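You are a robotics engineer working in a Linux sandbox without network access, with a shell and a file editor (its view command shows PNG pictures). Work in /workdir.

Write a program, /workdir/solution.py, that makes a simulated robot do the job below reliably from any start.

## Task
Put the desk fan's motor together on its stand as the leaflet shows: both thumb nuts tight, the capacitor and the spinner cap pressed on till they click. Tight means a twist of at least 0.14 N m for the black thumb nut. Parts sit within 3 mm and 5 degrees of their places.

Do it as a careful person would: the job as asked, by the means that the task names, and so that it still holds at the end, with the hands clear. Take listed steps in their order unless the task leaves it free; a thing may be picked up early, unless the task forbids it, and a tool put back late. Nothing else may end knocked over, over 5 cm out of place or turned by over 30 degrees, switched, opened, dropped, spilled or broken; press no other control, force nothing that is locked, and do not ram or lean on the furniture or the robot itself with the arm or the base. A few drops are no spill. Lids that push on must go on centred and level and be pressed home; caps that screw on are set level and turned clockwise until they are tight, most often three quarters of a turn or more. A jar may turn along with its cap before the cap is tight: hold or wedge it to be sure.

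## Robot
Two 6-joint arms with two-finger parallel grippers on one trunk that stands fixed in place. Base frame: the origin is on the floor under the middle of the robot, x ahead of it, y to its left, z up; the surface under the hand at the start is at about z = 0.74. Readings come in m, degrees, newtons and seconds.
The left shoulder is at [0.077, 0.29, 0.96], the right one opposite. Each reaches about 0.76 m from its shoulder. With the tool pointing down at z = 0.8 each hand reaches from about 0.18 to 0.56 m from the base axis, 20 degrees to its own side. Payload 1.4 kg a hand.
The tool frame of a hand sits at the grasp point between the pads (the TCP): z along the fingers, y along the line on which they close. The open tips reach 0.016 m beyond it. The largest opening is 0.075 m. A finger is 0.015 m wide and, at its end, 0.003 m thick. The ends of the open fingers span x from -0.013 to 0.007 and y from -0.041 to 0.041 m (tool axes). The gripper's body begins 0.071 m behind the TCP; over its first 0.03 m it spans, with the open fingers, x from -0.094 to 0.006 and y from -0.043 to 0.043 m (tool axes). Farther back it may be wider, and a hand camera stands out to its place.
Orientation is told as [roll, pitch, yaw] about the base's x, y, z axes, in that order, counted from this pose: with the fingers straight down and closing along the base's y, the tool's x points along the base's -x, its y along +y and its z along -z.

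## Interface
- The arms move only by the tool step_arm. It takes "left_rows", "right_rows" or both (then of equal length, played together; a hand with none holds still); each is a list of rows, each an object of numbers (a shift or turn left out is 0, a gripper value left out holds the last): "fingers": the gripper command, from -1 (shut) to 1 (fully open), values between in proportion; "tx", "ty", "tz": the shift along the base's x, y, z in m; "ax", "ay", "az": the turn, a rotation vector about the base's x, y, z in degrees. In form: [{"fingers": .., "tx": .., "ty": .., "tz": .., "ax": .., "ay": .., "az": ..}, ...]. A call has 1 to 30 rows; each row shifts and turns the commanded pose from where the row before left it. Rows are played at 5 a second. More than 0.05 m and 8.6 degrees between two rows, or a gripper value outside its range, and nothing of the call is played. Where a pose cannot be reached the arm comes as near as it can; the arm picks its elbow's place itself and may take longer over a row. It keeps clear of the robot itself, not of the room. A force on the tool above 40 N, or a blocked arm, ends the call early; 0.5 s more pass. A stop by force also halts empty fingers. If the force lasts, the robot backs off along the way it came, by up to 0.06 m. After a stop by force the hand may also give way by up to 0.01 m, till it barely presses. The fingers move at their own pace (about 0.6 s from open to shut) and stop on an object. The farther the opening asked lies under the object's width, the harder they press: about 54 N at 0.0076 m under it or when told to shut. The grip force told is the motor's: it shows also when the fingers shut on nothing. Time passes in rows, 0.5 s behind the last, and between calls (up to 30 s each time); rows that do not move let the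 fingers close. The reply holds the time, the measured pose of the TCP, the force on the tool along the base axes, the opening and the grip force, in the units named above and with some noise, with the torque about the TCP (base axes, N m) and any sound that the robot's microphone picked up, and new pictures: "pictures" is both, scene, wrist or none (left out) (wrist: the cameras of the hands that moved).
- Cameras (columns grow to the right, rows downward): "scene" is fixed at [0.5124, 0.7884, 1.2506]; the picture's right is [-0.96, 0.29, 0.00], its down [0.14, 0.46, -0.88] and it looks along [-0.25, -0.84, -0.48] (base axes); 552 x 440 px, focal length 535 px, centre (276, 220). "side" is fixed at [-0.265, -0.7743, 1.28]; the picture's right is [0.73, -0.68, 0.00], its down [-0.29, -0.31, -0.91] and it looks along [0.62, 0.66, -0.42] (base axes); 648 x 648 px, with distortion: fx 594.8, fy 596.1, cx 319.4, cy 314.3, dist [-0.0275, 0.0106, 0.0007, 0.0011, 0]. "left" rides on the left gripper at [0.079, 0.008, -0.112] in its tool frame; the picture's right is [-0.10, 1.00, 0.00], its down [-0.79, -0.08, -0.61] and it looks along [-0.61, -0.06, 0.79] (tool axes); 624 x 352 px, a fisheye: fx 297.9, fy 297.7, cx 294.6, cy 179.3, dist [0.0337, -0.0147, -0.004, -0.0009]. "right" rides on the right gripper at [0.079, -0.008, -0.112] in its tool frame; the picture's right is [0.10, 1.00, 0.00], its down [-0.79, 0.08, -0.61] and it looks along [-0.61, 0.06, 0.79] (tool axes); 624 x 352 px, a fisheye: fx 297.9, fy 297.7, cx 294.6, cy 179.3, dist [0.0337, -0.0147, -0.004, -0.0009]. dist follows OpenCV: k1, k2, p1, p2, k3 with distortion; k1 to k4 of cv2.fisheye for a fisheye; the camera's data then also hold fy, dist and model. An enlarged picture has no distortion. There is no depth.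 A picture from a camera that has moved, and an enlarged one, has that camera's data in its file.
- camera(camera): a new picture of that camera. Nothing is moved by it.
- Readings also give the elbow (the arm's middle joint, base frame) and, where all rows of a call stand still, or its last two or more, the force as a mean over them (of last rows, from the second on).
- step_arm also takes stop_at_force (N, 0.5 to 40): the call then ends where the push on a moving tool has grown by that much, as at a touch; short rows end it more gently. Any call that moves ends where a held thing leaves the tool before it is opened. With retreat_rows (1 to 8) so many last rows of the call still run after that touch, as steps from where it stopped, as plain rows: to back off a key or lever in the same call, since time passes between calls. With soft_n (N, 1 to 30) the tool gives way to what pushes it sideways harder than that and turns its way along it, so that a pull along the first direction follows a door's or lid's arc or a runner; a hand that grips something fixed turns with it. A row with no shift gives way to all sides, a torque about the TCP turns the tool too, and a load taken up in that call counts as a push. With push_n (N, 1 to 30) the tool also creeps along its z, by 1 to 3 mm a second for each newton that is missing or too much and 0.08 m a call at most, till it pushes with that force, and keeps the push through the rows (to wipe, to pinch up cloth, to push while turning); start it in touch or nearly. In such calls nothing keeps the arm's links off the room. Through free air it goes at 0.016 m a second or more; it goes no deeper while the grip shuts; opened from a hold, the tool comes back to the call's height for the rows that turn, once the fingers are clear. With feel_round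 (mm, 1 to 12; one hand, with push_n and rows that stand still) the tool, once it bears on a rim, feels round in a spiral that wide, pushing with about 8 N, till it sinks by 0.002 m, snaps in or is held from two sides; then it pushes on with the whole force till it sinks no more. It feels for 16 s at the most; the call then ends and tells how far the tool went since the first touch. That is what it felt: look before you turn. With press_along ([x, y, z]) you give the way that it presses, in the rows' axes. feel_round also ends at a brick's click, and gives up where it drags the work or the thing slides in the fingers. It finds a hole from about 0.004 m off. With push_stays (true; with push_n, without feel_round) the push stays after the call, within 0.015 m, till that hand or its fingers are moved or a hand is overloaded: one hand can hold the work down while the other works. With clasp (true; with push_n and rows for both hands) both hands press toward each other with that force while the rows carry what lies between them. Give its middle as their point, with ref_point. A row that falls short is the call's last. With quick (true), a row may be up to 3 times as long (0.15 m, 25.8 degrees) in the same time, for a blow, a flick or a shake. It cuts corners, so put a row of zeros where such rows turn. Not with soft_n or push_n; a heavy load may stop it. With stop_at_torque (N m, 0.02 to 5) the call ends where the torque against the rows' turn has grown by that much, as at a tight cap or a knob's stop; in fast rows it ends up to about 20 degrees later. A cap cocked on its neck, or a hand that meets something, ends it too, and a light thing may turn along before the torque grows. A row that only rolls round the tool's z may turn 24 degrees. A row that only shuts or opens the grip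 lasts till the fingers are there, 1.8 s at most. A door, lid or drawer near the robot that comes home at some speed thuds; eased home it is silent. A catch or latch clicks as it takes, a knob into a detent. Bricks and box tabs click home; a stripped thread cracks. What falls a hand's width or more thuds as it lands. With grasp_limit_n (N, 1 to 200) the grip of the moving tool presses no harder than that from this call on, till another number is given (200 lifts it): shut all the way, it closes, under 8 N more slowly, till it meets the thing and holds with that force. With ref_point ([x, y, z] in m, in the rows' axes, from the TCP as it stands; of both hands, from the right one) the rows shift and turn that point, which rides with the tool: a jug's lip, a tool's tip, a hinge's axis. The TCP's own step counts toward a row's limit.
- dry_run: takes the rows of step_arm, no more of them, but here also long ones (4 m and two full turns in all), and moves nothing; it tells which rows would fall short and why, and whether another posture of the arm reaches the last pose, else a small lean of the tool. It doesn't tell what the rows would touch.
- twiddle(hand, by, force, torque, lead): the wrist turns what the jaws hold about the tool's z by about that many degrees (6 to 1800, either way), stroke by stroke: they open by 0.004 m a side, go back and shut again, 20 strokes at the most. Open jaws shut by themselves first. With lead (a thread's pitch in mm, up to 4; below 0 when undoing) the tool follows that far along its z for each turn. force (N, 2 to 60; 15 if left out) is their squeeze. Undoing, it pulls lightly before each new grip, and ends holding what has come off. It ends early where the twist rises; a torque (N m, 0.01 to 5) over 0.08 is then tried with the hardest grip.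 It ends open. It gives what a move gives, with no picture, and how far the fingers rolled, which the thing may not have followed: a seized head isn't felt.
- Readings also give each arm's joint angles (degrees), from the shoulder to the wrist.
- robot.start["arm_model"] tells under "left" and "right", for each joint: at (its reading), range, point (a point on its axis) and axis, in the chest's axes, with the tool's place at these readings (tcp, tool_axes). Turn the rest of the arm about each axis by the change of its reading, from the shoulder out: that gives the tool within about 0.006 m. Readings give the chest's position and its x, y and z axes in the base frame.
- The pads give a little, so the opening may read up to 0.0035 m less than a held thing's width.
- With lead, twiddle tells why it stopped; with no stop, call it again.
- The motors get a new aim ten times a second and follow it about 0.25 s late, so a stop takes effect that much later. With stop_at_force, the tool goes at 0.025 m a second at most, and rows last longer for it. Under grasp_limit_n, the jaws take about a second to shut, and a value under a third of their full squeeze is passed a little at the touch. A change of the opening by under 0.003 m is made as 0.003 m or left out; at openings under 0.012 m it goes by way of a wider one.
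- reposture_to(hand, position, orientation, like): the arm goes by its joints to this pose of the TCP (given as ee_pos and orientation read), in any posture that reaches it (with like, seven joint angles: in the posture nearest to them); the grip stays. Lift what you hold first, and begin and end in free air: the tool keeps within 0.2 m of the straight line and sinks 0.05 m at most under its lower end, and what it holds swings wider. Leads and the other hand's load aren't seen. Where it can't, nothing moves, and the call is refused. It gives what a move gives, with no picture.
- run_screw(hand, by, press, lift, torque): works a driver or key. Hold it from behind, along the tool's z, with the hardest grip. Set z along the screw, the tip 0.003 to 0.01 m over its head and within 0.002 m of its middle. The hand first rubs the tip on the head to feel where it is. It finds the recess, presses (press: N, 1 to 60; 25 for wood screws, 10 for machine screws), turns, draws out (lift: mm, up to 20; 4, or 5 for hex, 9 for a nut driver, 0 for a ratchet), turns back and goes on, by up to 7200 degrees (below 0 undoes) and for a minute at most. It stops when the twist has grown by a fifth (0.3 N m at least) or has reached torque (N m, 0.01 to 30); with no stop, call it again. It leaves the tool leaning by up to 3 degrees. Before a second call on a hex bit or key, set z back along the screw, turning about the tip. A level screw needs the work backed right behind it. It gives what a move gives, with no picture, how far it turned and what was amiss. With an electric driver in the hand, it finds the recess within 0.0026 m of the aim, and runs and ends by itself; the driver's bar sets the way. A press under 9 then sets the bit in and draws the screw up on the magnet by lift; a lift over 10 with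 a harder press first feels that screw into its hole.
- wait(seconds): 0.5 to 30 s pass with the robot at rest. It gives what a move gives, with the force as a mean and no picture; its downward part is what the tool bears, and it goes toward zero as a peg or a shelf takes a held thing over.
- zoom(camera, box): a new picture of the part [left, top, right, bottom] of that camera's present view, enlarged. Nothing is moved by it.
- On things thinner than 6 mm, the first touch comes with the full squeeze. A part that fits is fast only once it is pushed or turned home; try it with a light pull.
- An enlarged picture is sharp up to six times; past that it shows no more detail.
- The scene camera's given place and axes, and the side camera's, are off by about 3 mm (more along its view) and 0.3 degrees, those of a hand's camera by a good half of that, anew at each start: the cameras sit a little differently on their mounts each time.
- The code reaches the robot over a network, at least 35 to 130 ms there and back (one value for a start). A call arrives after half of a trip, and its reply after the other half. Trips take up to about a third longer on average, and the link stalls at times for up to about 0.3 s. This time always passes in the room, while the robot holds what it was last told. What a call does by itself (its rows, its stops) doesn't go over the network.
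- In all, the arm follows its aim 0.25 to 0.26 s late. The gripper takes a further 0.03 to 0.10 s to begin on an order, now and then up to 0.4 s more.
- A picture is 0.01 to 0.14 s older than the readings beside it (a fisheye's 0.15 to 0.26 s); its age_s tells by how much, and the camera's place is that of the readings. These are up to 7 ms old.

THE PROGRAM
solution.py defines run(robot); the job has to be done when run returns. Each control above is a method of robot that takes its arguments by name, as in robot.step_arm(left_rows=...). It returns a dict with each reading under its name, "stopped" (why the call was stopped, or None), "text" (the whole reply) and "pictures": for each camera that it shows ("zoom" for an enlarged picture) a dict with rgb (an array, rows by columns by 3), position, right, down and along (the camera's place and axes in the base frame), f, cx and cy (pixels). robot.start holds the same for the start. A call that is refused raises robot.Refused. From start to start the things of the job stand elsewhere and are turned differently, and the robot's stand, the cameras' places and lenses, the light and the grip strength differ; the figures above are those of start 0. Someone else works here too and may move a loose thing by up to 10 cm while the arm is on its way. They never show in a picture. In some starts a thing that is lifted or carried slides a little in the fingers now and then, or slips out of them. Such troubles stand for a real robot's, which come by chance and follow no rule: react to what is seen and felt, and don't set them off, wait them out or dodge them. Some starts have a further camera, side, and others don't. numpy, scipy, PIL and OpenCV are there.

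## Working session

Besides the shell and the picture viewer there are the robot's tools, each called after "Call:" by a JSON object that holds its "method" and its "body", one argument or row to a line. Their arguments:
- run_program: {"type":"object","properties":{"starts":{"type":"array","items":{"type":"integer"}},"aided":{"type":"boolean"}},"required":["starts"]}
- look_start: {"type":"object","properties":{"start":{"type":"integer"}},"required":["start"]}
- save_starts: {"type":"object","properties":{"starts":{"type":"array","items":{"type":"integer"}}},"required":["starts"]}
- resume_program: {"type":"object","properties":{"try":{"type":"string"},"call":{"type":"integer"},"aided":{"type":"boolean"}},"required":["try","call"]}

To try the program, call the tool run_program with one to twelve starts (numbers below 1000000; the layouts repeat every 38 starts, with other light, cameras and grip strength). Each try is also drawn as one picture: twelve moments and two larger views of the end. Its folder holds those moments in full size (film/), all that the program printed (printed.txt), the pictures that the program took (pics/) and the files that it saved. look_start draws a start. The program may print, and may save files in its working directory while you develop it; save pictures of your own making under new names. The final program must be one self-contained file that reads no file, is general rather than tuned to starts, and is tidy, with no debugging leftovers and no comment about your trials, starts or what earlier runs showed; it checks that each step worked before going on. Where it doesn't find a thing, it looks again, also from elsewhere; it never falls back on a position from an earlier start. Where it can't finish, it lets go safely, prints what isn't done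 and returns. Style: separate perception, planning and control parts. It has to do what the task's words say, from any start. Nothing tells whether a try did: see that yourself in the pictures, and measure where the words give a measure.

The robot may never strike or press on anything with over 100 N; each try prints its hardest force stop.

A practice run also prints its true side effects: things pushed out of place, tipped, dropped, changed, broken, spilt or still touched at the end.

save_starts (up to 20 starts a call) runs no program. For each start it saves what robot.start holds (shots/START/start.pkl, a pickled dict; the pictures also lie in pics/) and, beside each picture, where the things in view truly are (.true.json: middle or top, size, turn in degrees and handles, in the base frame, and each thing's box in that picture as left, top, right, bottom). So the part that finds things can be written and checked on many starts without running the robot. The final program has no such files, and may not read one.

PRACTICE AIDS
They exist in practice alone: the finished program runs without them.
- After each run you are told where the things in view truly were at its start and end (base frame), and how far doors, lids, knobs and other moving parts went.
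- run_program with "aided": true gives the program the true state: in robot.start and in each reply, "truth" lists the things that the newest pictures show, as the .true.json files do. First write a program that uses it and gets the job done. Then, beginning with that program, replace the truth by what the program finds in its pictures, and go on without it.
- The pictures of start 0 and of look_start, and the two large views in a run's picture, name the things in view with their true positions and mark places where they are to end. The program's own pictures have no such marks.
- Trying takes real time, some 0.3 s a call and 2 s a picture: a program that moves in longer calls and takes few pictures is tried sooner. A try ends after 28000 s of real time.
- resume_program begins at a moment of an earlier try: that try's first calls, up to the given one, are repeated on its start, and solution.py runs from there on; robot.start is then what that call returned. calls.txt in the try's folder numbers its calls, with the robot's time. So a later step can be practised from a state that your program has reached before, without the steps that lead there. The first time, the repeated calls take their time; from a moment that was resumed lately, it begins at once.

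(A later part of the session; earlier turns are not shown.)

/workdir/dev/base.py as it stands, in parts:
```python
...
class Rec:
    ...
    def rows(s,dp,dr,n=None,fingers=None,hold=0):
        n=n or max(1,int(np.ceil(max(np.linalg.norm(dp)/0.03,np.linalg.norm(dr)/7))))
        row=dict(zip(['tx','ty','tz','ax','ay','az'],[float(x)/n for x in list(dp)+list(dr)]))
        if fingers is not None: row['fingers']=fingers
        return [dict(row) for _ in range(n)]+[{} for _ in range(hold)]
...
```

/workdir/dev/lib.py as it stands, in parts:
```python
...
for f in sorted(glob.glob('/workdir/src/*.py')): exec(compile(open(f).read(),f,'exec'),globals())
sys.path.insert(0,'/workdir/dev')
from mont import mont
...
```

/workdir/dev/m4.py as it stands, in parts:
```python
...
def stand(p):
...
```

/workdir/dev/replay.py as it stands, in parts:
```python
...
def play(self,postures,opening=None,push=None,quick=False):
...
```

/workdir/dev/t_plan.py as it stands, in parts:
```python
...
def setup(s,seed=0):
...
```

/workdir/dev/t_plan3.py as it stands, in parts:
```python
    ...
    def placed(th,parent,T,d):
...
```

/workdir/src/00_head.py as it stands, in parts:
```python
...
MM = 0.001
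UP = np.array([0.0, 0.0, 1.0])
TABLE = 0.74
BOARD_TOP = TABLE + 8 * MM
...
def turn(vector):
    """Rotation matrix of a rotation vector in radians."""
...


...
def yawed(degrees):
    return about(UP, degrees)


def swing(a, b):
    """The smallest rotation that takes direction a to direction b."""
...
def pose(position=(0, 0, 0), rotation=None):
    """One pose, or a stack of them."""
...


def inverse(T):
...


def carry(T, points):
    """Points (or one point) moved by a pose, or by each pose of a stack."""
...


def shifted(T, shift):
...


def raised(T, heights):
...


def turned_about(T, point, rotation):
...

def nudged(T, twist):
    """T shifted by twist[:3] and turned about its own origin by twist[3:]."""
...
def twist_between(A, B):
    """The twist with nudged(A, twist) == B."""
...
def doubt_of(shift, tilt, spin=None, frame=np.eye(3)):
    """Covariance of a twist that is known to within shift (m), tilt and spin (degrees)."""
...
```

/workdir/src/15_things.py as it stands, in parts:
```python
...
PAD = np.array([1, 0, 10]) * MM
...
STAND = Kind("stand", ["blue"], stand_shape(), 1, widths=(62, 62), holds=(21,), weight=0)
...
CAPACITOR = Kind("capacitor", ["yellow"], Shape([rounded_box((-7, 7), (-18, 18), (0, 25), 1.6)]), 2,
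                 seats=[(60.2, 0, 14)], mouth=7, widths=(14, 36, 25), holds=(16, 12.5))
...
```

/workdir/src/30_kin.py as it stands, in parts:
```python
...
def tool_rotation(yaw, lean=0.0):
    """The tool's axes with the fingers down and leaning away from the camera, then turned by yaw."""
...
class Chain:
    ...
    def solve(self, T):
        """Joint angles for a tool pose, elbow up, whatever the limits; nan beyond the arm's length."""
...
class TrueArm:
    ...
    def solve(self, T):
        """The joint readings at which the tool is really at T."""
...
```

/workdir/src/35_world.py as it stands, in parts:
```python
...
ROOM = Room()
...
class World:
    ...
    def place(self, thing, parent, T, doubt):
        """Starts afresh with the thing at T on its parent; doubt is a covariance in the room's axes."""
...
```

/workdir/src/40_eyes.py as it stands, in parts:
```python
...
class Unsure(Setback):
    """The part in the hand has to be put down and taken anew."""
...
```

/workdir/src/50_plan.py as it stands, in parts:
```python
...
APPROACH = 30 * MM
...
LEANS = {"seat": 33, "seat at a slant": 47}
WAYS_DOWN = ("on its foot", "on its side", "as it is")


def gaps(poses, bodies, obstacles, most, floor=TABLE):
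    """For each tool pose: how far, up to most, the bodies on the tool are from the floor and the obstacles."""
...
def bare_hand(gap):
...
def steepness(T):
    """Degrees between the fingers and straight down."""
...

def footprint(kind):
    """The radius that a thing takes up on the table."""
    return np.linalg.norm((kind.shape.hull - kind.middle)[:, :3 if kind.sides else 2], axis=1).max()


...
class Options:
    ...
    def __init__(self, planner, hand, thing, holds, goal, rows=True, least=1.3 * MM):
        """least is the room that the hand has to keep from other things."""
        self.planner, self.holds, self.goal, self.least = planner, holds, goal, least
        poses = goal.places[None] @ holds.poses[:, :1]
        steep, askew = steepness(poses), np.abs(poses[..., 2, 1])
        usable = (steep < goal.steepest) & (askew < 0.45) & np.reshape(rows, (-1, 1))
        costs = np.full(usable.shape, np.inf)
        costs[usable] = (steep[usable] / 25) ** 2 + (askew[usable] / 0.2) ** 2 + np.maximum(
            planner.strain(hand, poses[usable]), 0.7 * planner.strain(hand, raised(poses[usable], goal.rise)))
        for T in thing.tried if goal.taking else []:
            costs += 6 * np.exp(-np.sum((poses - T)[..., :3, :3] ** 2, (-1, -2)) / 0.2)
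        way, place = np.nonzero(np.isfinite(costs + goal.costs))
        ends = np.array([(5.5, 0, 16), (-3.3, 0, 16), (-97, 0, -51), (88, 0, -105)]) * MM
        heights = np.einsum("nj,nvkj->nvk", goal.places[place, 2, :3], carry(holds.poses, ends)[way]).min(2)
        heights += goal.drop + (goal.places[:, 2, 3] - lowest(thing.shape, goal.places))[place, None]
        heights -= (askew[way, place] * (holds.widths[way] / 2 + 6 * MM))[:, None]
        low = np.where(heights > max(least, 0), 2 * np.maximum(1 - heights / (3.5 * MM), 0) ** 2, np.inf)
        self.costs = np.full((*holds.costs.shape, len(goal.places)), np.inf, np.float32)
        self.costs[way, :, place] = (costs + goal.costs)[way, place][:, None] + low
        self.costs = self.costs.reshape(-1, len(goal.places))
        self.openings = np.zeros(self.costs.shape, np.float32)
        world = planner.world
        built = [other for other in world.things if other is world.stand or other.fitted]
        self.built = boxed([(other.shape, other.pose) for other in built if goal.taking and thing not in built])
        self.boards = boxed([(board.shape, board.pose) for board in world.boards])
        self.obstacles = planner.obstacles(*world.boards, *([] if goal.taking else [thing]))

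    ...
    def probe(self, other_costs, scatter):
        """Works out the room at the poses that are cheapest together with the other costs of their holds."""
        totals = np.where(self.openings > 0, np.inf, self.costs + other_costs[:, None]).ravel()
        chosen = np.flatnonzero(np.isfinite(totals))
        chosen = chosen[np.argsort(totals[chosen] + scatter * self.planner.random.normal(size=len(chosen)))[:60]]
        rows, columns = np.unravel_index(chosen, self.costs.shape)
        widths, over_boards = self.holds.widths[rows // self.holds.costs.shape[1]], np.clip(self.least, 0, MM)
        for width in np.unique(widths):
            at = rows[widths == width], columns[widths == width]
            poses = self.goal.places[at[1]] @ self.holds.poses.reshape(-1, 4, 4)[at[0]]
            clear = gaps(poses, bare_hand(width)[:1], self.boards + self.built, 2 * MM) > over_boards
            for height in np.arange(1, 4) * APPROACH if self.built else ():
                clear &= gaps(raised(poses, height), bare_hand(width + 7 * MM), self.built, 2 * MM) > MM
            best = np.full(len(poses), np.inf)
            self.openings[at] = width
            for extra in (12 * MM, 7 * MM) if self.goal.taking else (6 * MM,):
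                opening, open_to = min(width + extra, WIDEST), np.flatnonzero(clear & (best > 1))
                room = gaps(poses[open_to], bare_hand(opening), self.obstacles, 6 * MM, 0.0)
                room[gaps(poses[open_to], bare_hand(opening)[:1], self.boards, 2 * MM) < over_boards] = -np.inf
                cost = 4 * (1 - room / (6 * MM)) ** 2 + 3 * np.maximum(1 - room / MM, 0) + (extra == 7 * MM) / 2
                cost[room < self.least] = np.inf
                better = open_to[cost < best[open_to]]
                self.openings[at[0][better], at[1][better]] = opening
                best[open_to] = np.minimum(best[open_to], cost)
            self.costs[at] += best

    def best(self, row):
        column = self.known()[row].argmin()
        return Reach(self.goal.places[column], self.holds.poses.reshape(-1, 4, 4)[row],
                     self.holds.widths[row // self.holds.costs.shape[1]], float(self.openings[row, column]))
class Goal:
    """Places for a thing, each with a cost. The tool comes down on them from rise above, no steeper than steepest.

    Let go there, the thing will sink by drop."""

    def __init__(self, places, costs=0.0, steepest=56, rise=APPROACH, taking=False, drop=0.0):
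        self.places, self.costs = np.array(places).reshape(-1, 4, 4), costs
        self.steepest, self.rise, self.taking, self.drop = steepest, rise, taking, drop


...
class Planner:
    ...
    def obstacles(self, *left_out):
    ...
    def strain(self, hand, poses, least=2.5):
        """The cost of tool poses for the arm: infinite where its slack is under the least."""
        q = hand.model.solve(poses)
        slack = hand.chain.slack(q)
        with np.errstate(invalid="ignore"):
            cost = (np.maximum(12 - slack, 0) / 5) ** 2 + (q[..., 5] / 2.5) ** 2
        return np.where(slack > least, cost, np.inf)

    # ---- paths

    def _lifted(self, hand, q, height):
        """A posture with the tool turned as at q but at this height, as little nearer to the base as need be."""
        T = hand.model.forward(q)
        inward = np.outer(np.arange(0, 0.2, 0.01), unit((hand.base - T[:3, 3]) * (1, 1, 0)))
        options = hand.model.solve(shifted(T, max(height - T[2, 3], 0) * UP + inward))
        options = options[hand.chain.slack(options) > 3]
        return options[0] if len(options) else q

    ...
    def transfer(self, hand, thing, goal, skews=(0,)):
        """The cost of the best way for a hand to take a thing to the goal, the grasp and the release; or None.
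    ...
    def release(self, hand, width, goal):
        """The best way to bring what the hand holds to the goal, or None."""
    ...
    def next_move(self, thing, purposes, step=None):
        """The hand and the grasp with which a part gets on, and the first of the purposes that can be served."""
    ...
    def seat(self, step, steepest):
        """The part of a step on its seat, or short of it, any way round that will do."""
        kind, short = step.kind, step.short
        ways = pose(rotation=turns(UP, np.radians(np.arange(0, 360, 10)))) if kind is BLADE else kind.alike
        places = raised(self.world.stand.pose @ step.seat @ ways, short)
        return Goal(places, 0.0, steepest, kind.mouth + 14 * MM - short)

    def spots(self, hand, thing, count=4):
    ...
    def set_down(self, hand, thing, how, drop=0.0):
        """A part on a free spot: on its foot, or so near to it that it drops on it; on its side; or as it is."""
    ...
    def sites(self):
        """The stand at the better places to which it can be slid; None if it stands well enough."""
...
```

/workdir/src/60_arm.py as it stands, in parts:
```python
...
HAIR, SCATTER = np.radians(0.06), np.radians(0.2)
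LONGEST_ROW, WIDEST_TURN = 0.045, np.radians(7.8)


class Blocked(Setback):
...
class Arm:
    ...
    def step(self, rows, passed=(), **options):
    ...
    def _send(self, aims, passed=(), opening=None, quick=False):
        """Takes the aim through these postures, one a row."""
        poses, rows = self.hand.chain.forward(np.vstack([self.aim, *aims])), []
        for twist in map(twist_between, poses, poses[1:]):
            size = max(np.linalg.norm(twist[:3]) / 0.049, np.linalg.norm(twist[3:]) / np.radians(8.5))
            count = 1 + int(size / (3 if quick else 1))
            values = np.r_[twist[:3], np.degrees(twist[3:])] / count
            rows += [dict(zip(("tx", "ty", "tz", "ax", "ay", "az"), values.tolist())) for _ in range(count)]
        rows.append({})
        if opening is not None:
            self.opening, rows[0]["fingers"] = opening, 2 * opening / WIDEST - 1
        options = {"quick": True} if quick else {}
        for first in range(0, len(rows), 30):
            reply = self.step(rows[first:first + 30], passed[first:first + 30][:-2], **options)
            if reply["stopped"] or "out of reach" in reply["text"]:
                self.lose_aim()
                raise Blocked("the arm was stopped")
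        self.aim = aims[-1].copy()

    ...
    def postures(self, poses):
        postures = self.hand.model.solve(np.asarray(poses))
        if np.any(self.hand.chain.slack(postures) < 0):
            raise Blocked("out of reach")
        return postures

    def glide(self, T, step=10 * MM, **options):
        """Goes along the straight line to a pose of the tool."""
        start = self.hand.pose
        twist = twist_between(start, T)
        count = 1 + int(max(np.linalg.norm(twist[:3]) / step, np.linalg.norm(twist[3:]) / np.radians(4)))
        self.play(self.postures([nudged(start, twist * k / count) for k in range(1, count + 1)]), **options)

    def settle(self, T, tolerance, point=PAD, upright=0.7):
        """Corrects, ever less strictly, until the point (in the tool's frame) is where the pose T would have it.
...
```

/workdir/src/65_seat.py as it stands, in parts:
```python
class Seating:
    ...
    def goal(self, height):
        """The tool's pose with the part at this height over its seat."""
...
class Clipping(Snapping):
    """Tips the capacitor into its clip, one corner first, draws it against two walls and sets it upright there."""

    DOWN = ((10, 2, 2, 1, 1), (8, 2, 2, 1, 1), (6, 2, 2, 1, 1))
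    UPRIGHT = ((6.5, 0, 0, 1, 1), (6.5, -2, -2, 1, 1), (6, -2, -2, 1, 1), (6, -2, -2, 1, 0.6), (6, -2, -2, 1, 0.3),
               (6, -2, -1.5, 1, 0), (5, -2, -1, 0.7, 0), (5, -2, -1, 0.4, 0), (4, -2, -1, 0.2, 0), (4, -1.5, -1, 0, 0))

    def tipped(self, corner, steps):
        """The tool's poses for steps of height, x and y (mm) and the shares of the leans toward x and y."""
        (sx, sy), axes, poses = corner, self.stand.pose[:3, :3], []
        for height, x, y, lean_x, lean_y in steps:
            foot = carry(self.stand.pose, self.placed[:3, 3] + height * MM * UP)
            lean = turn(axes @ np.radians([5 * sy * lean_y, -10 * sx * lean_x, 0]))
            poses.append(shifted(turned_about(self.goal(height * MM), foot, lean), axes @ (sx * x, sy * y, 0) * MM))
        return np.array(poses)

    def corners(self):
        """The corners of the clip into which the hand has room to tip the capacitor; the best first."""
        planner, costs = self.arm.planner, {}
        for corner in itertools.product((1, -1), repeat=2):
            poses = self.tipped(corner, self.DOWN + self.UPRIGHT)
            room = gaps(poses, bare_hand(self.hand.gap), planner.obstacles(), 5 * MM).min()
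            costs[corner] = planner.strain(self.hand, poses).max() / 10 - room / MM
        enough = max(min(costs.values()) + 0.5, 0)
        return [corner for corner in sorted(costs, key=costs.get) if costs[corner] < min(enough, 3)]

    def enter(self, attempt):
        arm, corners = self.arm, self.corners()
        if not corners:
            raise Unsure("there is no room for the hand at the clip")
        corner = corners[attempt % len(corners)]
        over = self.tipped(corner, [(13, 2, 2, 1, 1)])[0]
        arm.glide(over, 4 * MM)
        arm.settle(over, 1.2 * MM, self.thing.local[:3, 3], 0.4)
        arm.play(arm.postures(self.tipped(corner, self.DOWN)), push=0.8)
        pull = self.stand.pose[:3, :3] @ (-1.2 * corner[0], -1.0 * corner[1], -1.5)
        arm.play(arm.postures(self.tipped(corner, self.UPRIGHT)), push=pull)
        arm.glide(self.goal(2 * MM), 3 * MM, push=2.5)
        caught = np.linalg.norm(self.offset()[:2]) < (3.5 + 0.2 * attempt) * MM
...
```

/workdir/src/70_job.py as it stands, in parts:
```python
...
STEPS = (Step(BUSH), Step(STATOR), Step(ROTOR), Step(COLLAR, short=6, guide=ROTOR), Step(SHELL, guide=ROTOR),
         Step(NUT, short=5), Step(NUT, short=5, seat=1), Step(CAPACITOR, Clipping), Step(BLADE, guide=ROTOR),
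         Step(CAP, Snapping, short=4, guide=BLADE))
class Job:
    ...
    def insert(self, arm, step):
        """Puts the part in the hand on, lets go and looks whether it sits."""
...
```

View /tmp/m.png

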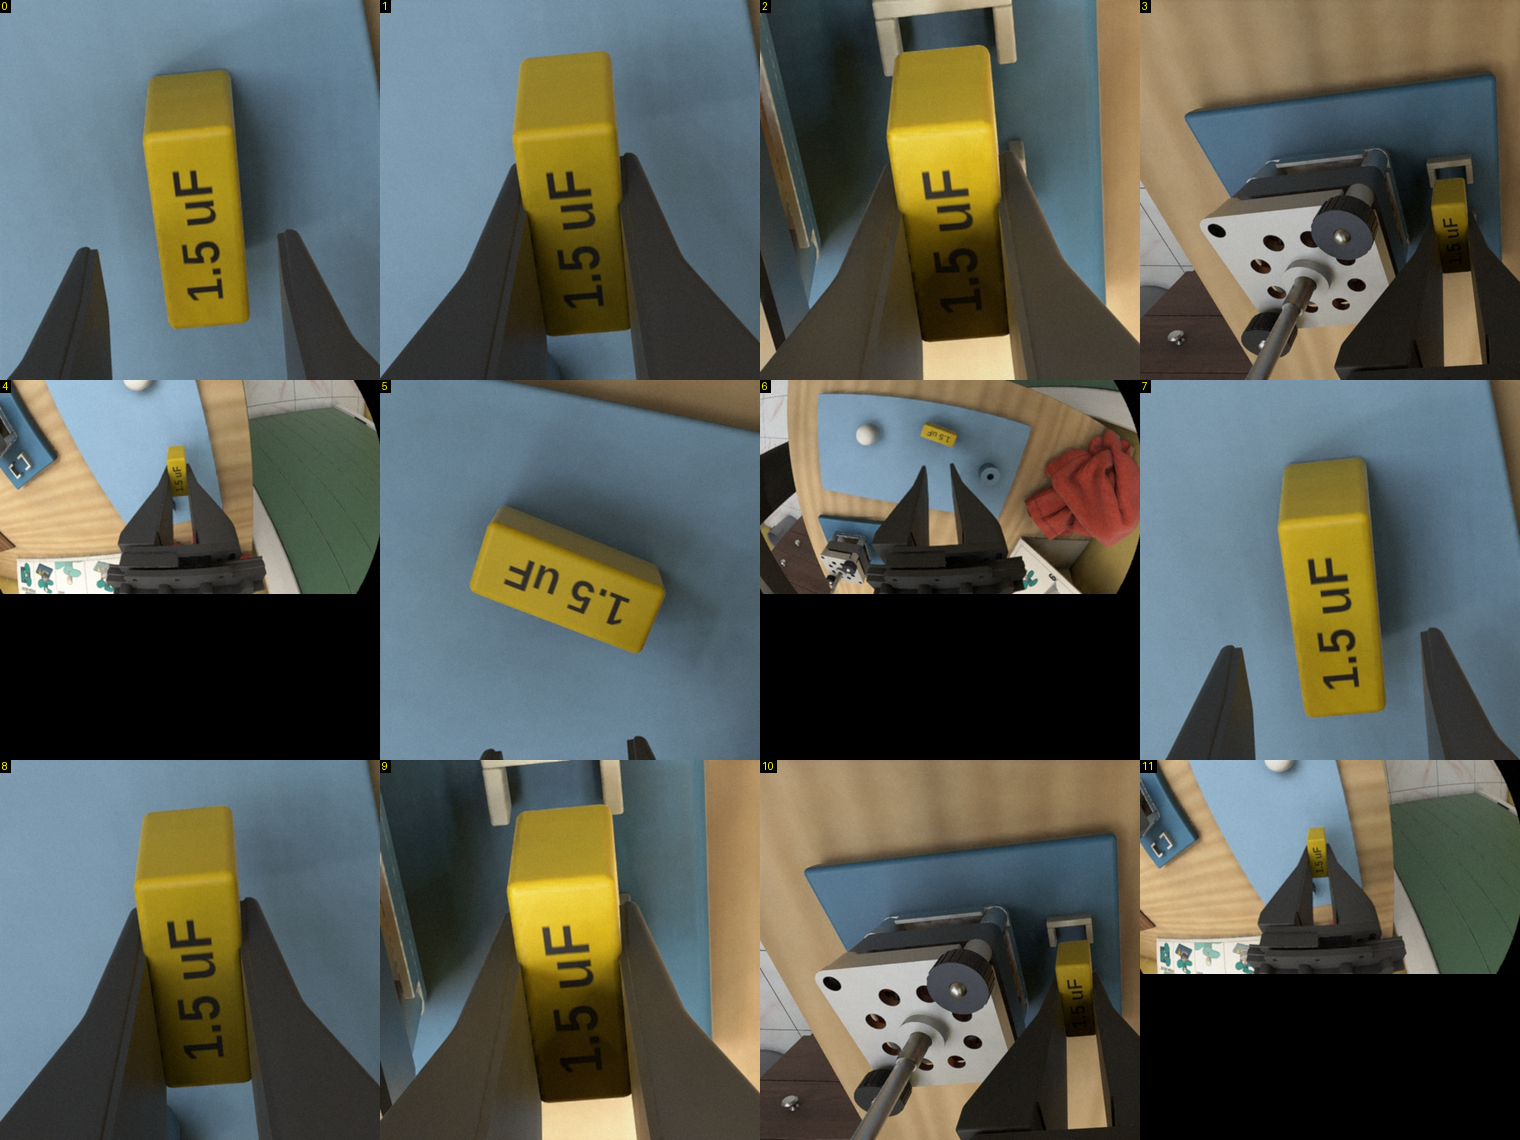

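```bash
cd /workdir; cat > /tmp/e1.py <<'EOF'
import sys; sys.path.insert(0,'/workdir/dev'); from sub import sub
sub('50_plan.py', '''WAYS_DOWN = ("on its foot", "on its side", "as it is")
''', '''WAYS_DOWN = ("on its foot", "on its side", "as it is")
CORNERS = np.array(list(itertools.product((1, -1), repeat=2)))
''')
sub('50_plan.py', '''def footprint(kind):''', '''def tipping(stand, corner, steps, share=1.0):
    """The motions that take the capacitor from its seat through steps on its way into a corner of its clip.

    A step is its height, x and y (mm) and how much it has of the leans toward x and y, whose share is given too."""
    (sx, sy), seat = corner, stand @ CAPACITOR.seats[0]
    return np.array([pose(np.array((sx * x, sy * y, height)) * MM,
                          turn(share * np.radians([5 * sy * lean_y, -10 * sx * lean_x, 0])))
                     for height, x, y, lean_x, lean_y in steps]).__rmatmul__(seat) @ inverse(seat)


def footprint(kind):''')
sub('50_plan.py', '''    return np.array([pose(np.array((sx * x, sy * y, height)) * MM,
                          turn(share * np.radians([5 * sy * lean_y, -10 * sx * lean_x, 0])))
                     for height, x, y, lean_x, lean_y in steps]).__rmatmul__(seat) @ inverse(seat)
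''', '''    poses = [pose(np.array((sx * x, sy * y, z)) * MM, turn(share * np.radians([5 * sy * lean_y, -10 * sx * lean_x, 0])))
             for z, x, y, lean_x, lean_y in steps]
    return seat @ np.array(poses) @ inverse(seat)
''')
sub('50_plan.py', '''        self.planner, self.holds, self.goal, self.least = planner, holds, goal, least
''', '''        self.planner, self.hand, self.holds, self.goal, self.least = planner, hand, holds, goal, least
''')
sub('50_plan.py', '''                best[open_to] = np.minimum(best[open_to], cost)
            self.costs[at] += best
''', '''                best[open_to] = np.minimum(best[open_to], cost)
            if self.goal.ways_in:
                costs = [self.planner.sway(self.hand, way, poses[best < np.inf], width) for way in self.goal.ways_in]
                best[best < np.inf] += np.min(costs, axis=0).clip(0, 10)
            self.costs[at] += best
''')
sub('50_plan.py', '''    Let go there, the thing will sink by drop."""

    def __init__(self, places, costs=0.0, steepest=56, rise=APPROACH, taking=False, drop=0.0):
        self.places, self.costs = np.array(places).reshape(-1, 4, 4), costs
''', '''    Let go there, the thing will sink by drop. Where there are ways in, it has to go through the motions of one."""

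    def __init__(self, places, costs=0.0, steepest=56, rise=APPROACH, taking=False, drop=0.0, ways_in=()):
        self.places, self.costs, self.ways_in = np.array(places).reshape(-1, 4, 4), costs, ways_in
''')
sub('50_plan.py', '''    # ---- paths
''', '''    def sway(self, hand, motions, poses, gap):
        """For each of the tool's poses: the cost, in reach and in room, of going through these motions from it."""
        moved = (motions[:, None] @ poses).reshape(-1, 4, 4)
        costs = self.strain(hand, moved) / 10 + 5 - gaps(moved, bare_hand(gap), self.obstacles(), 5 * MM) / MM
        return costs.reshape(len(motions), -1).max(0)

    # ---- paths
''')
sub('50_plan.py', '''        places = raised(self.world.stand.pose @ step.seat @ ways, short)
        return Goal(places, 0.0, steepest, kind.mouth + 14 * MM - short)
''', '''        ways_in = [tipping(stand, corner, [(10, 2, 2, 1, 1), (6, -2, -2, 1, 1)]) for corner in CORNERS]
        return Goal(raised(stand @ step.seat @ ways, short), 0.0, steepest, kind.mouth + 14 * MM - short,
                    ways_in=ways_in * (kind is CAPACITOR))
''')
sub('50_plan.py', '''        kind, short = step.kind, step.short
''', '''        kind, short, stand = step.kind, step.short, self.world.stand.pose
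''')
sub('65_seat.py', '''    def tipped(self, corner, steps):
        """The tool's poses for steps of height, x and y (mm) and the shares of the leans toward x and y."""
        (sx, sy), axes, poses = corner, self.stand.pose[:3, :3], []
        for height, x, y, lean_x, lean_y in steps:
            foot = carry(self.stand.pose, self.placed[:3, 3] + height * MM * UP)
            lean = turn(axes @ np.radians([5 * sy * lean_y, -10 * sx * lean_x, 0]))
            poses.append(shifted(turned_about(self.goal(height * MM), foot, lean), axes @ (sx * x, sy * y, 0) * MM))
        return np.array(poses)

    def corners(self):
        """The corners of the clip into which the hand has room to tip the capacitor; the best first."""
        planner, costs = self.arm.planner, {}
        for corner in itertools.product((1, -1), repeat=2):
            poses = self.tipped(corner, self.DOWN + self.UPRIGHT)
            room = gaps(poses, bare_hand(self.hand.gap), planner.obstacles(), 5 * MM).min()
            costs[corner] = planner.strain(self.hand, poses).max() / 10 - room / MM
        enough = max(min(costs.values()) + 0.5, 0)
        return [corner for corner in sorted(costs, key=costs.get) if costs[corner] < min(enough, 3)]

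    def enter(self, attempt):
        arm, corners = self.arm, self.corners()
        if not corners:
            raise Unsure("there is no room for the hand at the clip")
        corner = corners[attempt % len(corners)]
        over = self.tipped(corner, [(13, 2, 2, 1, 1)])[0]
        arm.glide(over, 4 * MM)
        arm.settle(over, 1.2 * MM, self.thing.local[:3, 3], 0.4)
        arm.play(arm.postures(self.tipped(corner, self.DOWN)), push=0.8)
        pull = self.stand.pose[:3, :3] @ (-1.2 * corner[0], -1.0 * corner[1], -1.5)
        arm.play(arm.postures(self.tipped(corner, self.UPRIGHT)), push=pull)
''', '''    def corners(self):
        """The corners of the clip into which the hand has room to tip the capacitor, the best first, and how far."""
        for share in (1.0, 0.75, 0.5, 0.25):
            ways = [tipping(self.stand.pose, corner, self.OVER + self.DOWN + self.UPRIGHT, share) for corner in CORNERS]
            costs = np.ravel([self.arm.planner.sway(self.hand, way, self.goal(0.0), self.hand.gap) for way in ways])
            if costs.min() < 7:
                return CORNERS[np.argsort(costs)[:np.sum(costs < max(costs.min() + 0.5, 5))]], share
        raise Unsure("there is no room for the hand at the clip")

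    def enter(self, attempt):
        arm, (corners, share) = self.arm, self.corners()
        corner = corners[attempt % len(corners)]
        (over,), down, upright = (tipping(self.stand.pose, corner, steps, share) @ self.goal(0.0)
                                  for steps in (self.OVER, self.DOWN, self.UPRIGHT))
        arm.glide(over, 4 * MM)
        arm.settle(over, 1.2 * MM, self.thing.local[:3, 3], 0.4)
        arm.play(arm.postures(down), push=0.8)
        arm.play(arm.postures(upright), push=self.stand.pose[:3, :3] @ np.r_[corner * (-1.2, -1.0), -1.5])
''')
sub('65_seat.py', '''    DOWN = ((10, 2, 2, 1, 1), (8, 2, 2, 1, 1), (6, 2, 2, 1, 1))
''', '''    OVER = ((13, 2, 2, 1, 1),)
    DOWN = ((10, 2, 2, 1, 1), (8, 2, 2, 1, 1), (6, 2, 2, 1, 1))
''')
EOF
python3 /tmp/e1.py; sed -n 1,145p src/00_head.py; cat dev/lib.py; cat mk.sh
```

```text
"""Puts the desk fan's motor together on its stand, in the order of the leaflet.

The parts of the program, from top to bottom:
  geometry    rotations and rigid poses (4 x 4 matrices, metres)
  shapes      the stand, the parts and the hand as convex solids with round holes
  perception  finds the parts by colour and fits their shapes to the edges in the pictures
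  arm model   kinematics, and the error of the readings as learnt from the pictures
  planning    chooses views, grasps and paths that are in reach and clear
  control     moves the arms and takes the pictures
  the job     the steps of the leaflet, each checked before the next
"""
import functools
import itertools

import cv2
import numpy as np
from scipy.spatial import ConvexHull
from scipy.spatial.transform import Rotation

MM = 0.001
UP = np.array([0.0, 0.0, 1.0])
TABLE = 0.74
BOARD_TOP = TABLE + 8 * MM


# ======================================================================================
# Geometry
# ======================================================================================

def unit(v):
    v = np.asarray(v, float)
    return v / np.maximum(np.linalg.norm(v, axis=-1, keepdims=True), 1e-12)


def turn(vector):
    """Rotation matrix of a rotation vector in radians."""
    return cv2.Rodrigues(np.asarray(vector, float).reshape(3, 1))[0]


def turns(axis, radians):
    """Rotation matrices about one unit axis, for an array of angles."""
    cross = np.cross(np.eye(3), axis)
    radians = np.asarray(radians, float)[..., None, None]
    return np.eye(3) + np.sin(radians) * cross + (1 - np.cos(radians)) * (cross @ cross)


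def turn_vector(rotation):
    return Rotation.from_matrix(rotation).as_rotvec()


def about(axis, degrees):
    return turn(unit(axis) * np.radians(degrees))


def yawed(degrees):
    return about(UP, degrees)


def swing(a, b):
    """The smallest rotation that takes direction a to direction b."""
    a, b = unit(a), unit(b)
    axis = np.cross(a, b)
    if np.linalg.norm(axis) < 1e-9:
        axis = np.cross(a, np.eye(3)[np.argmin(np.abs(a))])
    return about(axis, angle_between(a, b))


def angle_between(a, b):
    return float(np.degrees(np.arccos(np.clip(unit(a) @ unit(b), -1, 1))))


def heading(v):
    return float(np.degrees(np.arctan2(v[1], v[0])))


def wrap(degrees, period=360.0):
    return (degrees + period / 2) % period - period / 2


def distance_to_line(points, a, b):
    """Of points from the stretch between a and b."""
    share = np.clip(np.sum((points - a) * (b - a), -1) / np.sum((b - a) ** 2, -1), 0, 1)
    return np.linalg.norm(points - a - share[..., None] * (b - a), axis=-1)


def pose(position=(0, 0, 0), rotation=None):
    """One pose, or a stack of them."""
    position, rotation = np.asarray(position, float), np.eye(3) if rotation is None else np.asarray(rotation)
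    out = np.zeros(np.broadcast_shapes(position.shape[:-1], rotation.shape[:-2]) + (4, 4))
    out[..., :3, :3], out[..., :3, 3], out[..., 3, 3] = rotation, position, 1
    return out


def inverse(T):
    back = np.swapaxes(T[..., :3, :3], -1, -2)
    return pose(-np.einsum("...ij,...j->...i", back, T[..., :3, 3]), back)


def carry(T, points):
    """Points (or one point) moved by a pose, or by each pose of a stack."""
    points = np.asarray(points, float)
    origin = T[..., None, :3, 3] if points.ndim > 1 else T[..., :3, 3]
    return points @ np.swapaxes(T[..., :3, :3], -1, -2) + origin


def shifted(T, shift):
    return pose(T[..., :3, 3] + shift, T[..., :3, :3])


def raised(T, heights):
    return shifted(T, np.multiply.outer(heights, UP))


def turned_about(T, point, rotation):
    return pose(point, rotation) @ pose(-np.asarray(point)) @ T


def nudged(T, twist):
    """T shifted by twist[:3] and turned about its own origin by twist[3:]."""
    return pose(T[:3, 3] + twist[:3], turn(twist[3:]) @ T[:3, :3])


def twist_between(A, B):
    """The twist with nudged(A, twist) == B."""
    return np.r_[B[:3, 3] - A[:3, 3], turn_vector(B[:3, :3] @ A[:3, :3].T)]


def lever(offset):
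    """Turns a twist into that of a point at this offset."""
    return np.block([[np.eye(3), np.cross(offset, np.eye(3))], [np.zeros((3, 3)), np.eye(3)]])


def both(rotation):
    """Rotates both halves of a twist."""
    return np.kron(np.eye(2), rotation)


def doubt_of(shift, tilt, spin=None, frame=np.eye(3)):
    """Covariance of a twist that is known to within shift (m), tilt and spin (degrees)."""
    angles = np.broadcast_to(tilt, 2).tolist() + [tilt if spin is None else spin]
    return both(frame) @ np.diag(np.r_[np.broadcast_to(shift, 3), np.radians(angles)] ** 2) @ both(frame).T


def tilt_of(T):
    return angle_between(T[:3, 2], UP)
import glob,json,os,sys,pickle
import numpy as np, cv2
from PIL import Image
np.set_printoptions(precision=4,suppress=True,linewidth=200)
for f in sorted(glob.glob('/workdir/src/*.py')): exec(compile(open(f).read(),f,'exec'),globals())
sys.path.insert(0,'/workdir/dev')
from mont import mont
def loadpic(f):
    f=f.replace('.png','')
    d=json.load(open(f+'.json')); d['rgb']=np.array(Image.open(f+'.png').convert('RGB')); p=Picture(d); p.name=f; return p
def draw(pic,items,k=1,crop=None):
    im=cv2.resize(pic.rgb,None,fx=k,fy=k,interpolation=cv2.INTER_CUBIC); allp=[]
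    for shape,T,*oth in items:
        o=Outline(pic,shape,T,oth[0] if oth else (),most=5000)
        if len(o.index)==0: continue
        s=o.support(); allp.append(o.pixels)
        for u,q in zip(o.pixels,s):
            cv2.circle(im,tuple(int(x) for x in ((u+0.5)*k-0.5)*16),10,(0,255,0) if q>0.4 else (255,0,255),-1,cv2.LINE_AA,4)
    if crop and allp:
        a=np.vstack(allp)*k; c=(a.min(0)+a.max(0))/2; w=int((a.max(0)-a.min(0)).max()/2+crop)
        im=cv2.getRectSubPix(im,(2*w,2*w),tuple(float(x) for x in c.round()+0.5))
    return im
#!/bin/bash
cd /workdir; rm -f solution.py
for f in src/*.py; do cat $f >> solution.py; printf '\n\n' >> solution.py; done
if [ -n "$1" ]; then cat dev/harness.py dev/$1.py >> solution.py; else truncate -s -2 solution.py; fi
python3 -m py_compile solution.py && rm -rf __pycache__ && wc -l solution.py
```

```bash
cd /workdir; cat > /tmp/e2.py <<'EOF'
import sys; sys.path.insert(0,'/workdir/dev'); from sub import sub
sub('60_arm.py', '''        rows.append({})
''', '''        rows += [{} for _ in range(4 if min(self.aim[2], aims[-1][2]) < STRETCHED else 1)]
''')
sub('60_arm.py', '''LONGEST_ROW, WIDEST_TURN = 0.045, np.radians(7.8)
''', '''LONGEST_ROW, WIDEST_TURN = 0.045, np.radians(7.8)
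STRETCHED = np.radians(62)  # of the elbow: under this, the arm is slow to come to rest
''')
sub('60_arm.py', '''        postures = self.hand.model.solve(np.asarray(poses))
        if np.any(self.hand.chain.slack(postures) < 0):
''', '''        """The joint angles for poses of the tool: within the limits, or else no farther beyond them than now."""
        postures, slack = self.hand.model.solve(np.asarray(poses)), self.hand.chain.slack
        if np.any(slack(postures) < min(slack(self.hand.q) - 1, 0)):
''')
EOF
python3 /tmp/e2.py; cat > dev/t_clip.py <<'EOF'
import sys; sys.path.insert(0,'/workdir/dev')
from t_plan import *
class A: pass
def scene(s,xy,yaw,cap,cyaw,seed=0):
    w=setup(s); Rz=yawed(yaw); T=pose(np.r_[xy,0.783]-Rz@STAND.shape.centre,Rz); T[2,3]=TABLE; w.stand.local=T
    for th,step in list(zip(w.parts,STEPS))[:7]:
        w.place(th,w.stand,w.stand.pose@step.seat,doubt_of(.001,1)); th.fitted=True
    c=w.parts[7]; w.place(c,ROOM,pose((*cap,BOARD_TOP),yawed(cyaw)),doubt_of(.001,1))
    P=Planner(w); P.random=np.random.default_rng(seed); return w,P,c
def corners(w,P,hand,c,hold,width,noise=None):
    keep=c.parent,c.local; c.parent,c.local=hand,inverse(hold if noise is None else nudged(hold,noise)); hand.load=c; hand.gap=width-0.002; hand.width=width
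    rel=P.release(hand,width,P.seat(STEPS[7],54)); out='norelease'
    if rel:
        arm=A(); arm.hand=hand; arm.planner=P; eyes=A(); eyes.world=w
        C=Clipping(arm,eyes,inverse(w.stand.pose)@rel.place,0,None); out=[]
        for corner in CORNERS:
            poses=tipping(w.stand.pose,corner,C.DOWN+C.UPRIGHT)@C.goal(0.); q=hand.model.solve(poses)
            out.append('%5.1f/%5.1f'%(gaps(poses,bare_hand(hand.gap),P.obstacles(),5*MM).min()/MM,hand.chain.slack(q).min()))
        try: cs,share=C.corners(); r='ok %d share %.2f'%(len(cs),share)
        except Unsure: r='NONE'
        out=' '.join(out)+' %s q %s'%(r,np.degrees(hand.model.solve(rel.pose)).round())
    c.parent,c.local=keep; hand.load=None
    return out
if __name__=='__main__':
  for seed,cyaw in enumerate((80,0,30,120)):
    w,P,c=scene(32,(0.384,0.005),7,(0.488,0.211),cyaw,seed); t0=time.time()
    hand,grasp,how=P.next_move(c,["seat","on its foot","seat at a slant"],STEPS[7])
    print(how,hand.side,'w',grasp.width,'steep %.0f'%steepness(grasp.pose),(grasp.hold[:3,3]*1000).round(1),grasp.hold[:3,:3].round(2).tolist(),'%.1fs'%(time.time()-t0))
    rng=np.random.default_rng(seed)
    for k in range(2): print('   ',corners(w,P,hand,c,grasp.hold,grasp.width,None if k==0 else rng.normal(size=6)*np.r_[[0.0008]*3,[0.02]*3]))
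    print('  14:',corners(w,P,hand,c,pose(CAPACITOR.holds[0]*UP,tool_rotation(90))@pose(-PAD),0.014))
EOF
export OMP_NUM_THREADS=1; python3 dev/t_clip.py
```

```text
seat left w 0.036000000000000004 steep 0 [ 1.   0.  28.5] [[-1.0, 0.0, 0.0], [0.0, 1.0, 0.0], [0.0, 0.0, -1.0]] 4.1s
      5.0/ 13.3   5.0/ 13.8   5.0/-90.0   5.0/-90.0 ok 2 share 1.00 q [34. 64. 52. 64. 90. 41.]
      5.0/ 13.8   4.9/ 14.3   5.0/-90.0   5.0/-90.0 ok 2 share 1.00 q [34. 63. 53. 63. 90. 42.]
  14:  -8.4/ 13.4 -12.0/ 13.9   5.0/-90.0   5.0/-90.0 ok 1 share 0.50 q [ 42.  64.  52.  64.  90. -41.]
seat left w 0.036000000000000004 steep 0 [ 1.   0.  28.5] [[-1.0, 0.0, 0.0], [0.0, 1.0, 0.0], [0.0, 0.0, -1.0]] 2.0s
      5.0/ 13.3   5.0/ 13.8   5.0/-90.0   5.0/-90.0 ok 2 share 1.00 q [34. 64. 52. 64. 90. 41.]
      5.0/ 13.8   5.0/ 14.2   5.0/-90.0   5.0/-90.0 ok 2 share 1.00 q [34. 63. 53. 63. 88. 41.]
  14:  -8.4/ 13.4 -12.0/ 13.9   5.0/-90.0   5.0/-90.0 ok 1 share 0.50 q [ 42.  64.  52.  64.  90. -41.]
seat left w 0.036000000000000004 steep 0 [ 1.   0.  28.5] [[-1.0, 0.0, 0.0], [0.0, 1.0, 0.0], [0.0, 0.0, -1.0]] 2.5s
      5.0/ 13.3   5.0/ 13.8   5.0/-90.0   5.0/-90.0 ok 2 share 1.00 q [34. 64. 52. 64. 90. 41.]
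      5.0/ 13.9   5.0/ 14.3   5.0/-90.0   5.0/-90.0 ok 2 share 1.00 q [33. 63. 53. 63. 87. 41.]
  14:  -8.4/ 13.4 -12.0/ 13.9   5.0/-90.0   5.0/-90.0 ok 1 share 0.50 q [ 42.  64.  52.  64.  90. -41.]
seat left w 0.036000000000000004 steep 0 [ 1.   0.  28.5] [[-1.0, 0.0, 0.0], [0.0, 1.0, 0.0], [0.0, 0.0, -1.0]] 2.2s
      5.0/ 13.3   5.0/ 13.8   5.0/-90.0   5.0/-90.0 ok 2 share 1.00 q [34. 64. 52. 64. 90. 41.]
      5.0/ 13.5   5.0/ 14.0   5.0/-90.0   5.0/-90.0 ok 2 share 1.00 q [34. 63. 52. 63. 90. 41.]
  14:  -8.4/ 13.4 -12.0/ 13.9   5.0/-90.0   5.0/-90.0 ok 1 share 0.50 q [ 42.  64.  52.  64.  90. -41.]
```

```bash
cd /workdir; cat > /tmp/e3.py <<'EOF'
import sys; sys.path.insert(0,'/workdir/dev'); from sub import sub
sub('60_arm.py', '''< min(slack(self.hand.q) - 1, 0)):''', '''< np.clip(slack(self.hand.q) - 1, -30, 0)):''')
sub('60_arm.py', '''        twist = twist_between(start, T)
        count = 1 + int(max(np.linalg.norm(twist[:3]) / step, np.linalg.norm(twist[3:]) / np.radians(4)))
''', '''        twist, bend = twist_between(start, T), np.abs(self.postures(T) - self.hand.q).max()
        count = 1 + int(max(np.linalg.norm(twist[:3]) / step, np.degrees(max(np.linalg.norm(twist[3:]) / 4, bend / 6))))
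''')
EOF
python3 /tmp/e3.py; cat > dev/t_clip2.py <<'EOF'
from t_clip import *
def one(job):
    s,seed=job
    w=setup(s); P=Planner(w); P.random=np.random.default_rng(seed); rng=np.random.default_rng(s+100*seed); out='%2d '%s; g=P.sites()
    if g:
        r=[P.transfer(h,w.stand,g) for h in w.hands]; r=[x for x in r if x]
        if r: w.stand.local=min(r,key=lambda x:x[0])[2].place; out+='drag '
    w.stand.local=nudged(w.stand.local,rng.normal(size=6)*[.006,.006,0,0,0,.05])
    for th,step in list(zip(w.parts,STEPS))[:7]:
        w.place(th,w.stand,w.stand.pose@step.seat,doubt_of(.001,1)); th.fitted=True
    c=w.parts[7]
    for k in range(4):
        t0=time.time(); m=P.next_move(c,["seat","on its foot","seat at a slant","on its side","as it is"],STEPS[7])
        if not m: return out+'NOMOVE'
        hand,grasp,how=m; out+='%s %s w%.0f st%.0f (%.0fs) '%(how,hand.side,grasp.width*1000,steepness(grasp.pose),time.time()-t0)
        if how in LEANS: break
        T=P.transfer(hand,c,P.set_down(hand,c,how))[2].place
        c.local=turned_about(T,carry(T,c.kind.middle),swing(T[:3,2],UP)) if how=='on its foot' else T
    return out+corners(w,P,hand,c,grasp.hold,grasp.width,rng.normal(size=6)*np.r_[[0.0008]*3,[0.02]*3])
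if __name__=='__main__':
    from multiprocessing import Pool
    for o in Pool(2).imap(one,[(s,seed) for seed in (1,) for s in range(38)]): print(o,flush=True)
EOF
export OMP_NUM_THREADS=1; cd dev; time python3 t_clip2.py; cd ..; awk 'length>120' src/*.py
```

```text
 0 drag seat left w14 st5 (2s)  -3.8/ 17.4 -14.6/ 24.5   5.0/ 25.9   5.0/ 28.2 ok 2 share 1.00 q [37. 49. 81. 54. 91. 19.]
 1 drag seat left w36 st5 (2s)   5.0/ 19.7   5.0/ 19.6   5.0/ -0.9   5.0/ -5.1 ok 2 share 1.00 q [50. 58. 64. 62. 91. -5.]
 2 drag on its foot left w36 st35 (1s) seat left w14 st0 (2s) -12.2/ 30.2 -15.5/ 30.3   5.0/ 29.5   5.0/ 21.2 ok 2 share 1.00 q [ 37.  35. 106.  39.  93.  58.]
 3 drag on its foot left w36 st45 (1s) seat left w36 st10 (2s)  -4.1/ 17.8  -4.2/ 18.1   5.0/-90.0   5.0/ -2.3 ok 1 share 0.75 q [30. 59. 61. 50. 97. 28.]
 4 drag on its foot left w36 st20 (0s) seat left w36 st0 (1s)   5.0/ 14.2   5.0/ 13.7   5.0/ -1.1   5.0/-90.0 ok 2 share 1.00 q [ 46.  63.  53.  65.  91. -53.]
 5 drag on its foot left w36 st30 (1s) seat left w36 st0 (2s)   5.0/ 28.3   5.0/ 28.4   5.0/ 15.4   5.0/ 17.7 ok 4 share 1.00 q [41. 48. 82. 51. 90.  8.]
 6 drag on its foot left w36 st35 (0s) seat left w36 st0 (2s)   5.0/ 26.3   5.0/ 27.3   5.0/ 16.4   5.0/ 22.2 ok 4 share 1.00 q [33. 49. 80. 49. 91. 61.]
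 7 drag on its foot left w36 st22 (1s) seat left w36 st10 (2s)  -2.6/ 15.9  -2.5/ 16.2   5.0/-90.0   5.0/-90.0 ok 2 share 0.75 q [29. 61. 57. 55. 94. 32.]
 8 drag on its foot left w36 st35 (1s) seat left w14 st0 (3s)  -9.7/ 22.9  -9.8/ 20.0   5.0/ 17.6   5.0/ 11.1 ok 2 share 1.00 q [ 47.  31. 111.  37.  93.  95.]
 9 drag on its foot left w36 st35 (1s) seat left w36 st0 (1s)   5.0/ 12.9   5.0/ 12.5   5.0/-90.0   5.0/-90.0 ok 2 share 1.00 q [ 52.  64.  50.  65.  90. -40.]
10 drag on its side left w36 st10 (2s) on its foot left w36 st35 (1s) seat left w36 st0 (1s)   5.0/ 11.6   5.0/ 12.0   5.0/-90.0   5.0/-90.0 ok 2 share 1.00 q [35. 65. 48. 65. 89. 28.]
11 drag on its foot left w36 st45 (1s) seat left w14 st0 (1s)  -7.9/ 19.9 -13.8/ 24.9   5.0/ 31.4   5.0/ 31.7 ok 2 share 1.00 q [35. 45. 88. 48. 90. 42.]
12 drag on its foot left w36 st35 (1s) seat left w14 st0 (3s) -11.1/ 15.9 -11.9/ 13.8   5.0/ 14.4   5.0/ 10.5 ok 2 share 1.00 q [ 41.  24. 123.  33.  92. 102.]
13 drag on its foot left w36 st45 (1s) seat left w36 st5 (1s)   2.2/ 17.1   1.5/ 16.7   5.0/  1.1   5.0/-90.0 ok 2 share 1.00 q [ 40.  60.  59.  55.  86. -42.]
14 drag on its foot left w36 st35 (1s) seat left w36 st0 (1s)   5.0/ 18.4   4.8/ 19.2   5.0/  7.5   5.0/ 12.3 ok 4 share 1.00 q [ 60.  47.  83.  50.  89. -69.]
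15 drag on its foot left w36 st35 (1s) seat left w36 st10 (2s)  -2.4/ 21.5  -2.5/ 21.7   5.0/ -0.5   5.0/  6.8 ok 1 share 1.00 q [44. 55. 68. 47. 93. 22.]
16 drag on its side left w36 st0 (4s) on its foot left w36 st20 (1s) seat left w14 st0 (2s) -10.3/ 20.2 -14.8/ 25.0   5.0/ 32.2   5.0/ 32.4 ok 2 share 1.00 q [37. 44. 90. 47. 91. 49.]
17 drag on its side left w36 st15 (2s) on its foot left w36 st30 (1s) seat left w14 st0 (3s)  -8.3/ 28.2 -10.7/ 32.5   5.0/ 34.1   5.0/ 35.9 ok 2 share 1.00 q [34. 40. 97. 42. 89. 22.]
18 drag on its foot left w36 st45 (2s) seat left w36 st0 (2s)   4.7/ 18.2   3.9/ 18.5   5.0/-90.0   5.0/  1.3 ok 2 share 1.00 q [34. 58. 61. 58. 91. 30.]
19 drag on its foot left w36 st30 (1s) seat left w36 st5 (1s)   2.2/ 18.0   1.7/ 18.6   5.0/  5.5   5.0/  9.1 ok 4 share 1.00 q [ 55.  40.  96.  45.  85. -90.]
20 drag on its side left w36 st18 (1s) on its foot left w36 st35 (1s) seat left w14 st0 (3s)  -6.6/ 33.5 -10.6/ 29.9   5.0/ 27.1   5.0/ 20.6 ok 2 share 1.00 q [ 35.  27. 120.  32.  90.  84.]
21 drag on its foot left w36 st45 (1s) seat left w14 st0 (2s)  -7.5/  7.4 -11.7/ 16.1   5.0/ 18.0   5.0/ 20.9 ok 2 share 1.00 q [30. 56. 67. 57. 89. 20.]
22 drag on its foot left w36 st50 (1s) seat left w36 st0 (2s)   5.0/ 16.4   5.0/ 16.0   5.0/  0.6   5.0/-90.0 ok 2 share 1.00 q [ 45.  61.  57.  61.  90. -43.]
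23 drag on its foot left w36 st25 (1s) seat left w14 st0 (2s)  -8.6/  8.3 -11.9/ 16.7   5.0/ 17.8   5.0/ 21.1 ok 2 share 1.00 q [30. 56. 67. 57. 90. 16.]
24 drag on its foot left w36 st35 (1s) seat left w36 st0 (1s)   3.7/ 26.7   3.1/ 26.4   5.0/ 19.3   5.0/ 13.8 ok 4 share 1.00 q [ 58.  50.  78.  49.  90. -48.]
25 drag on its foot left w36 st35 (1s) seat left w36 st0 (2s)   4.9/ 28.9   3.6/ 29.1   5.0/ 16.4   5.0/ 20.1 ok 4 share 1.00 q [39. 47. 83. 47. 90. 31.]
26 drag on its foot left w36 st25 (1s) seat left w36 st0 (3s)   5.0/ 13.8   5.0/ 13.2   5.0/ 19.9   5.0/ 19.8 ok 4 share 1.00 q [ 31.  34. 107.  39.  92.  98.]
27 drag on its foot left w36 st35 (1s) seat left w36 st0 (1s)   5.0/ 11.1   5.0/ 11.5   5.0/-90.0   5.0/-90.0 ok 2 share 1.00 q [37. 66. 47. 66. 89. 30.]
28 drag on its side left w36 st5 (2s) on its foot left w36 st35 (1s) seat left w36 st0 (1s)   5.0/ 15.7   5.0/  5.8   5.0/ 14.1   5.0/  2.3 ok 3 share 1.00 q [ 51.  61.  56.  61.  92. -83.]
29 drag on its side left w25 st0 (3s) on its foot left w36 st35 (1s) seat left w36 st5 (1s)   0.9/ 14.9   0.8/ 14.5   5.0/-90.0   5.0/-90.0 ok 2 share 1.00 q [ 45.  62.  54.  60.  88. -45.]
30 drag seat left w14 st0 (1s)  -8.4/ 28.6 -11.1/ 32.3   5.0/ 37.0   5.0/ 37.3 ok 2 share 1.00 q [28. 39. 99. 41. 89. 35.]
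31 drag on its foot left w36 st35 (1s) seat left w36 st0 (2s)   5.0/ 18.2   5.0/ 18.3   5.0/-90.0   5.0/-90.0 ok 2 share 1.00 q [40. 59. 61. 60. 90.  9.]
32 drag on its foot left w36 st30 (1s) seat left w36 st0 (1s)   5.0/ 13.2   4.3/ 13.7   5.0/-90.0   5.0/-90.0 ok 2 share 1.00 q [36. 64. 52. 63. 92. 40.]
33 drag on its foot left w36 st30 (1s) seat left w36 st0 (2s)   5.0/ 10.4   5.0/ 10.9   5.0/-90.0   5.0/-90.0 ok 2 share 1.00 q [32. 66. 46. 68. 91. 35.]
34 drag seat left w36 st0 (1s)   5.0/ 15.0   4.8/ 15.4   2.3/-90.0   5.0/-90.0 ok 2 share 1.00 q [36. 62. 55. 62. 92. 41.]
35 drag seat left w36 st36 (0s)  -3.8/ 12.1  -4.8/ 12.1   5.0/  3.8   5.0/  4.8 ok 2 share 1.00 q [ 57.  47.  84.  57. 113. 106.]
36 drag seat left w36 st0 (1s)   4.7/ 12.3   4.4/ 11.9   5.0/-90.0   5.0/-90.0 ok 2 share 1.00 q [ 52.  65.  49.  65.  91. -36.]
37 drag on its foot left w36 st30 (1s) seat left w36 st0 (1s)   5.0/ 16.4   5.0/ 16.0   5.0/  0.9   5.0/-90.0 ok 2 share 1.00 q [ 56.  61.  57.  61.  93. -45.]
real	1m53.571s
user	3m30.035s
sys	0m4.834s
```

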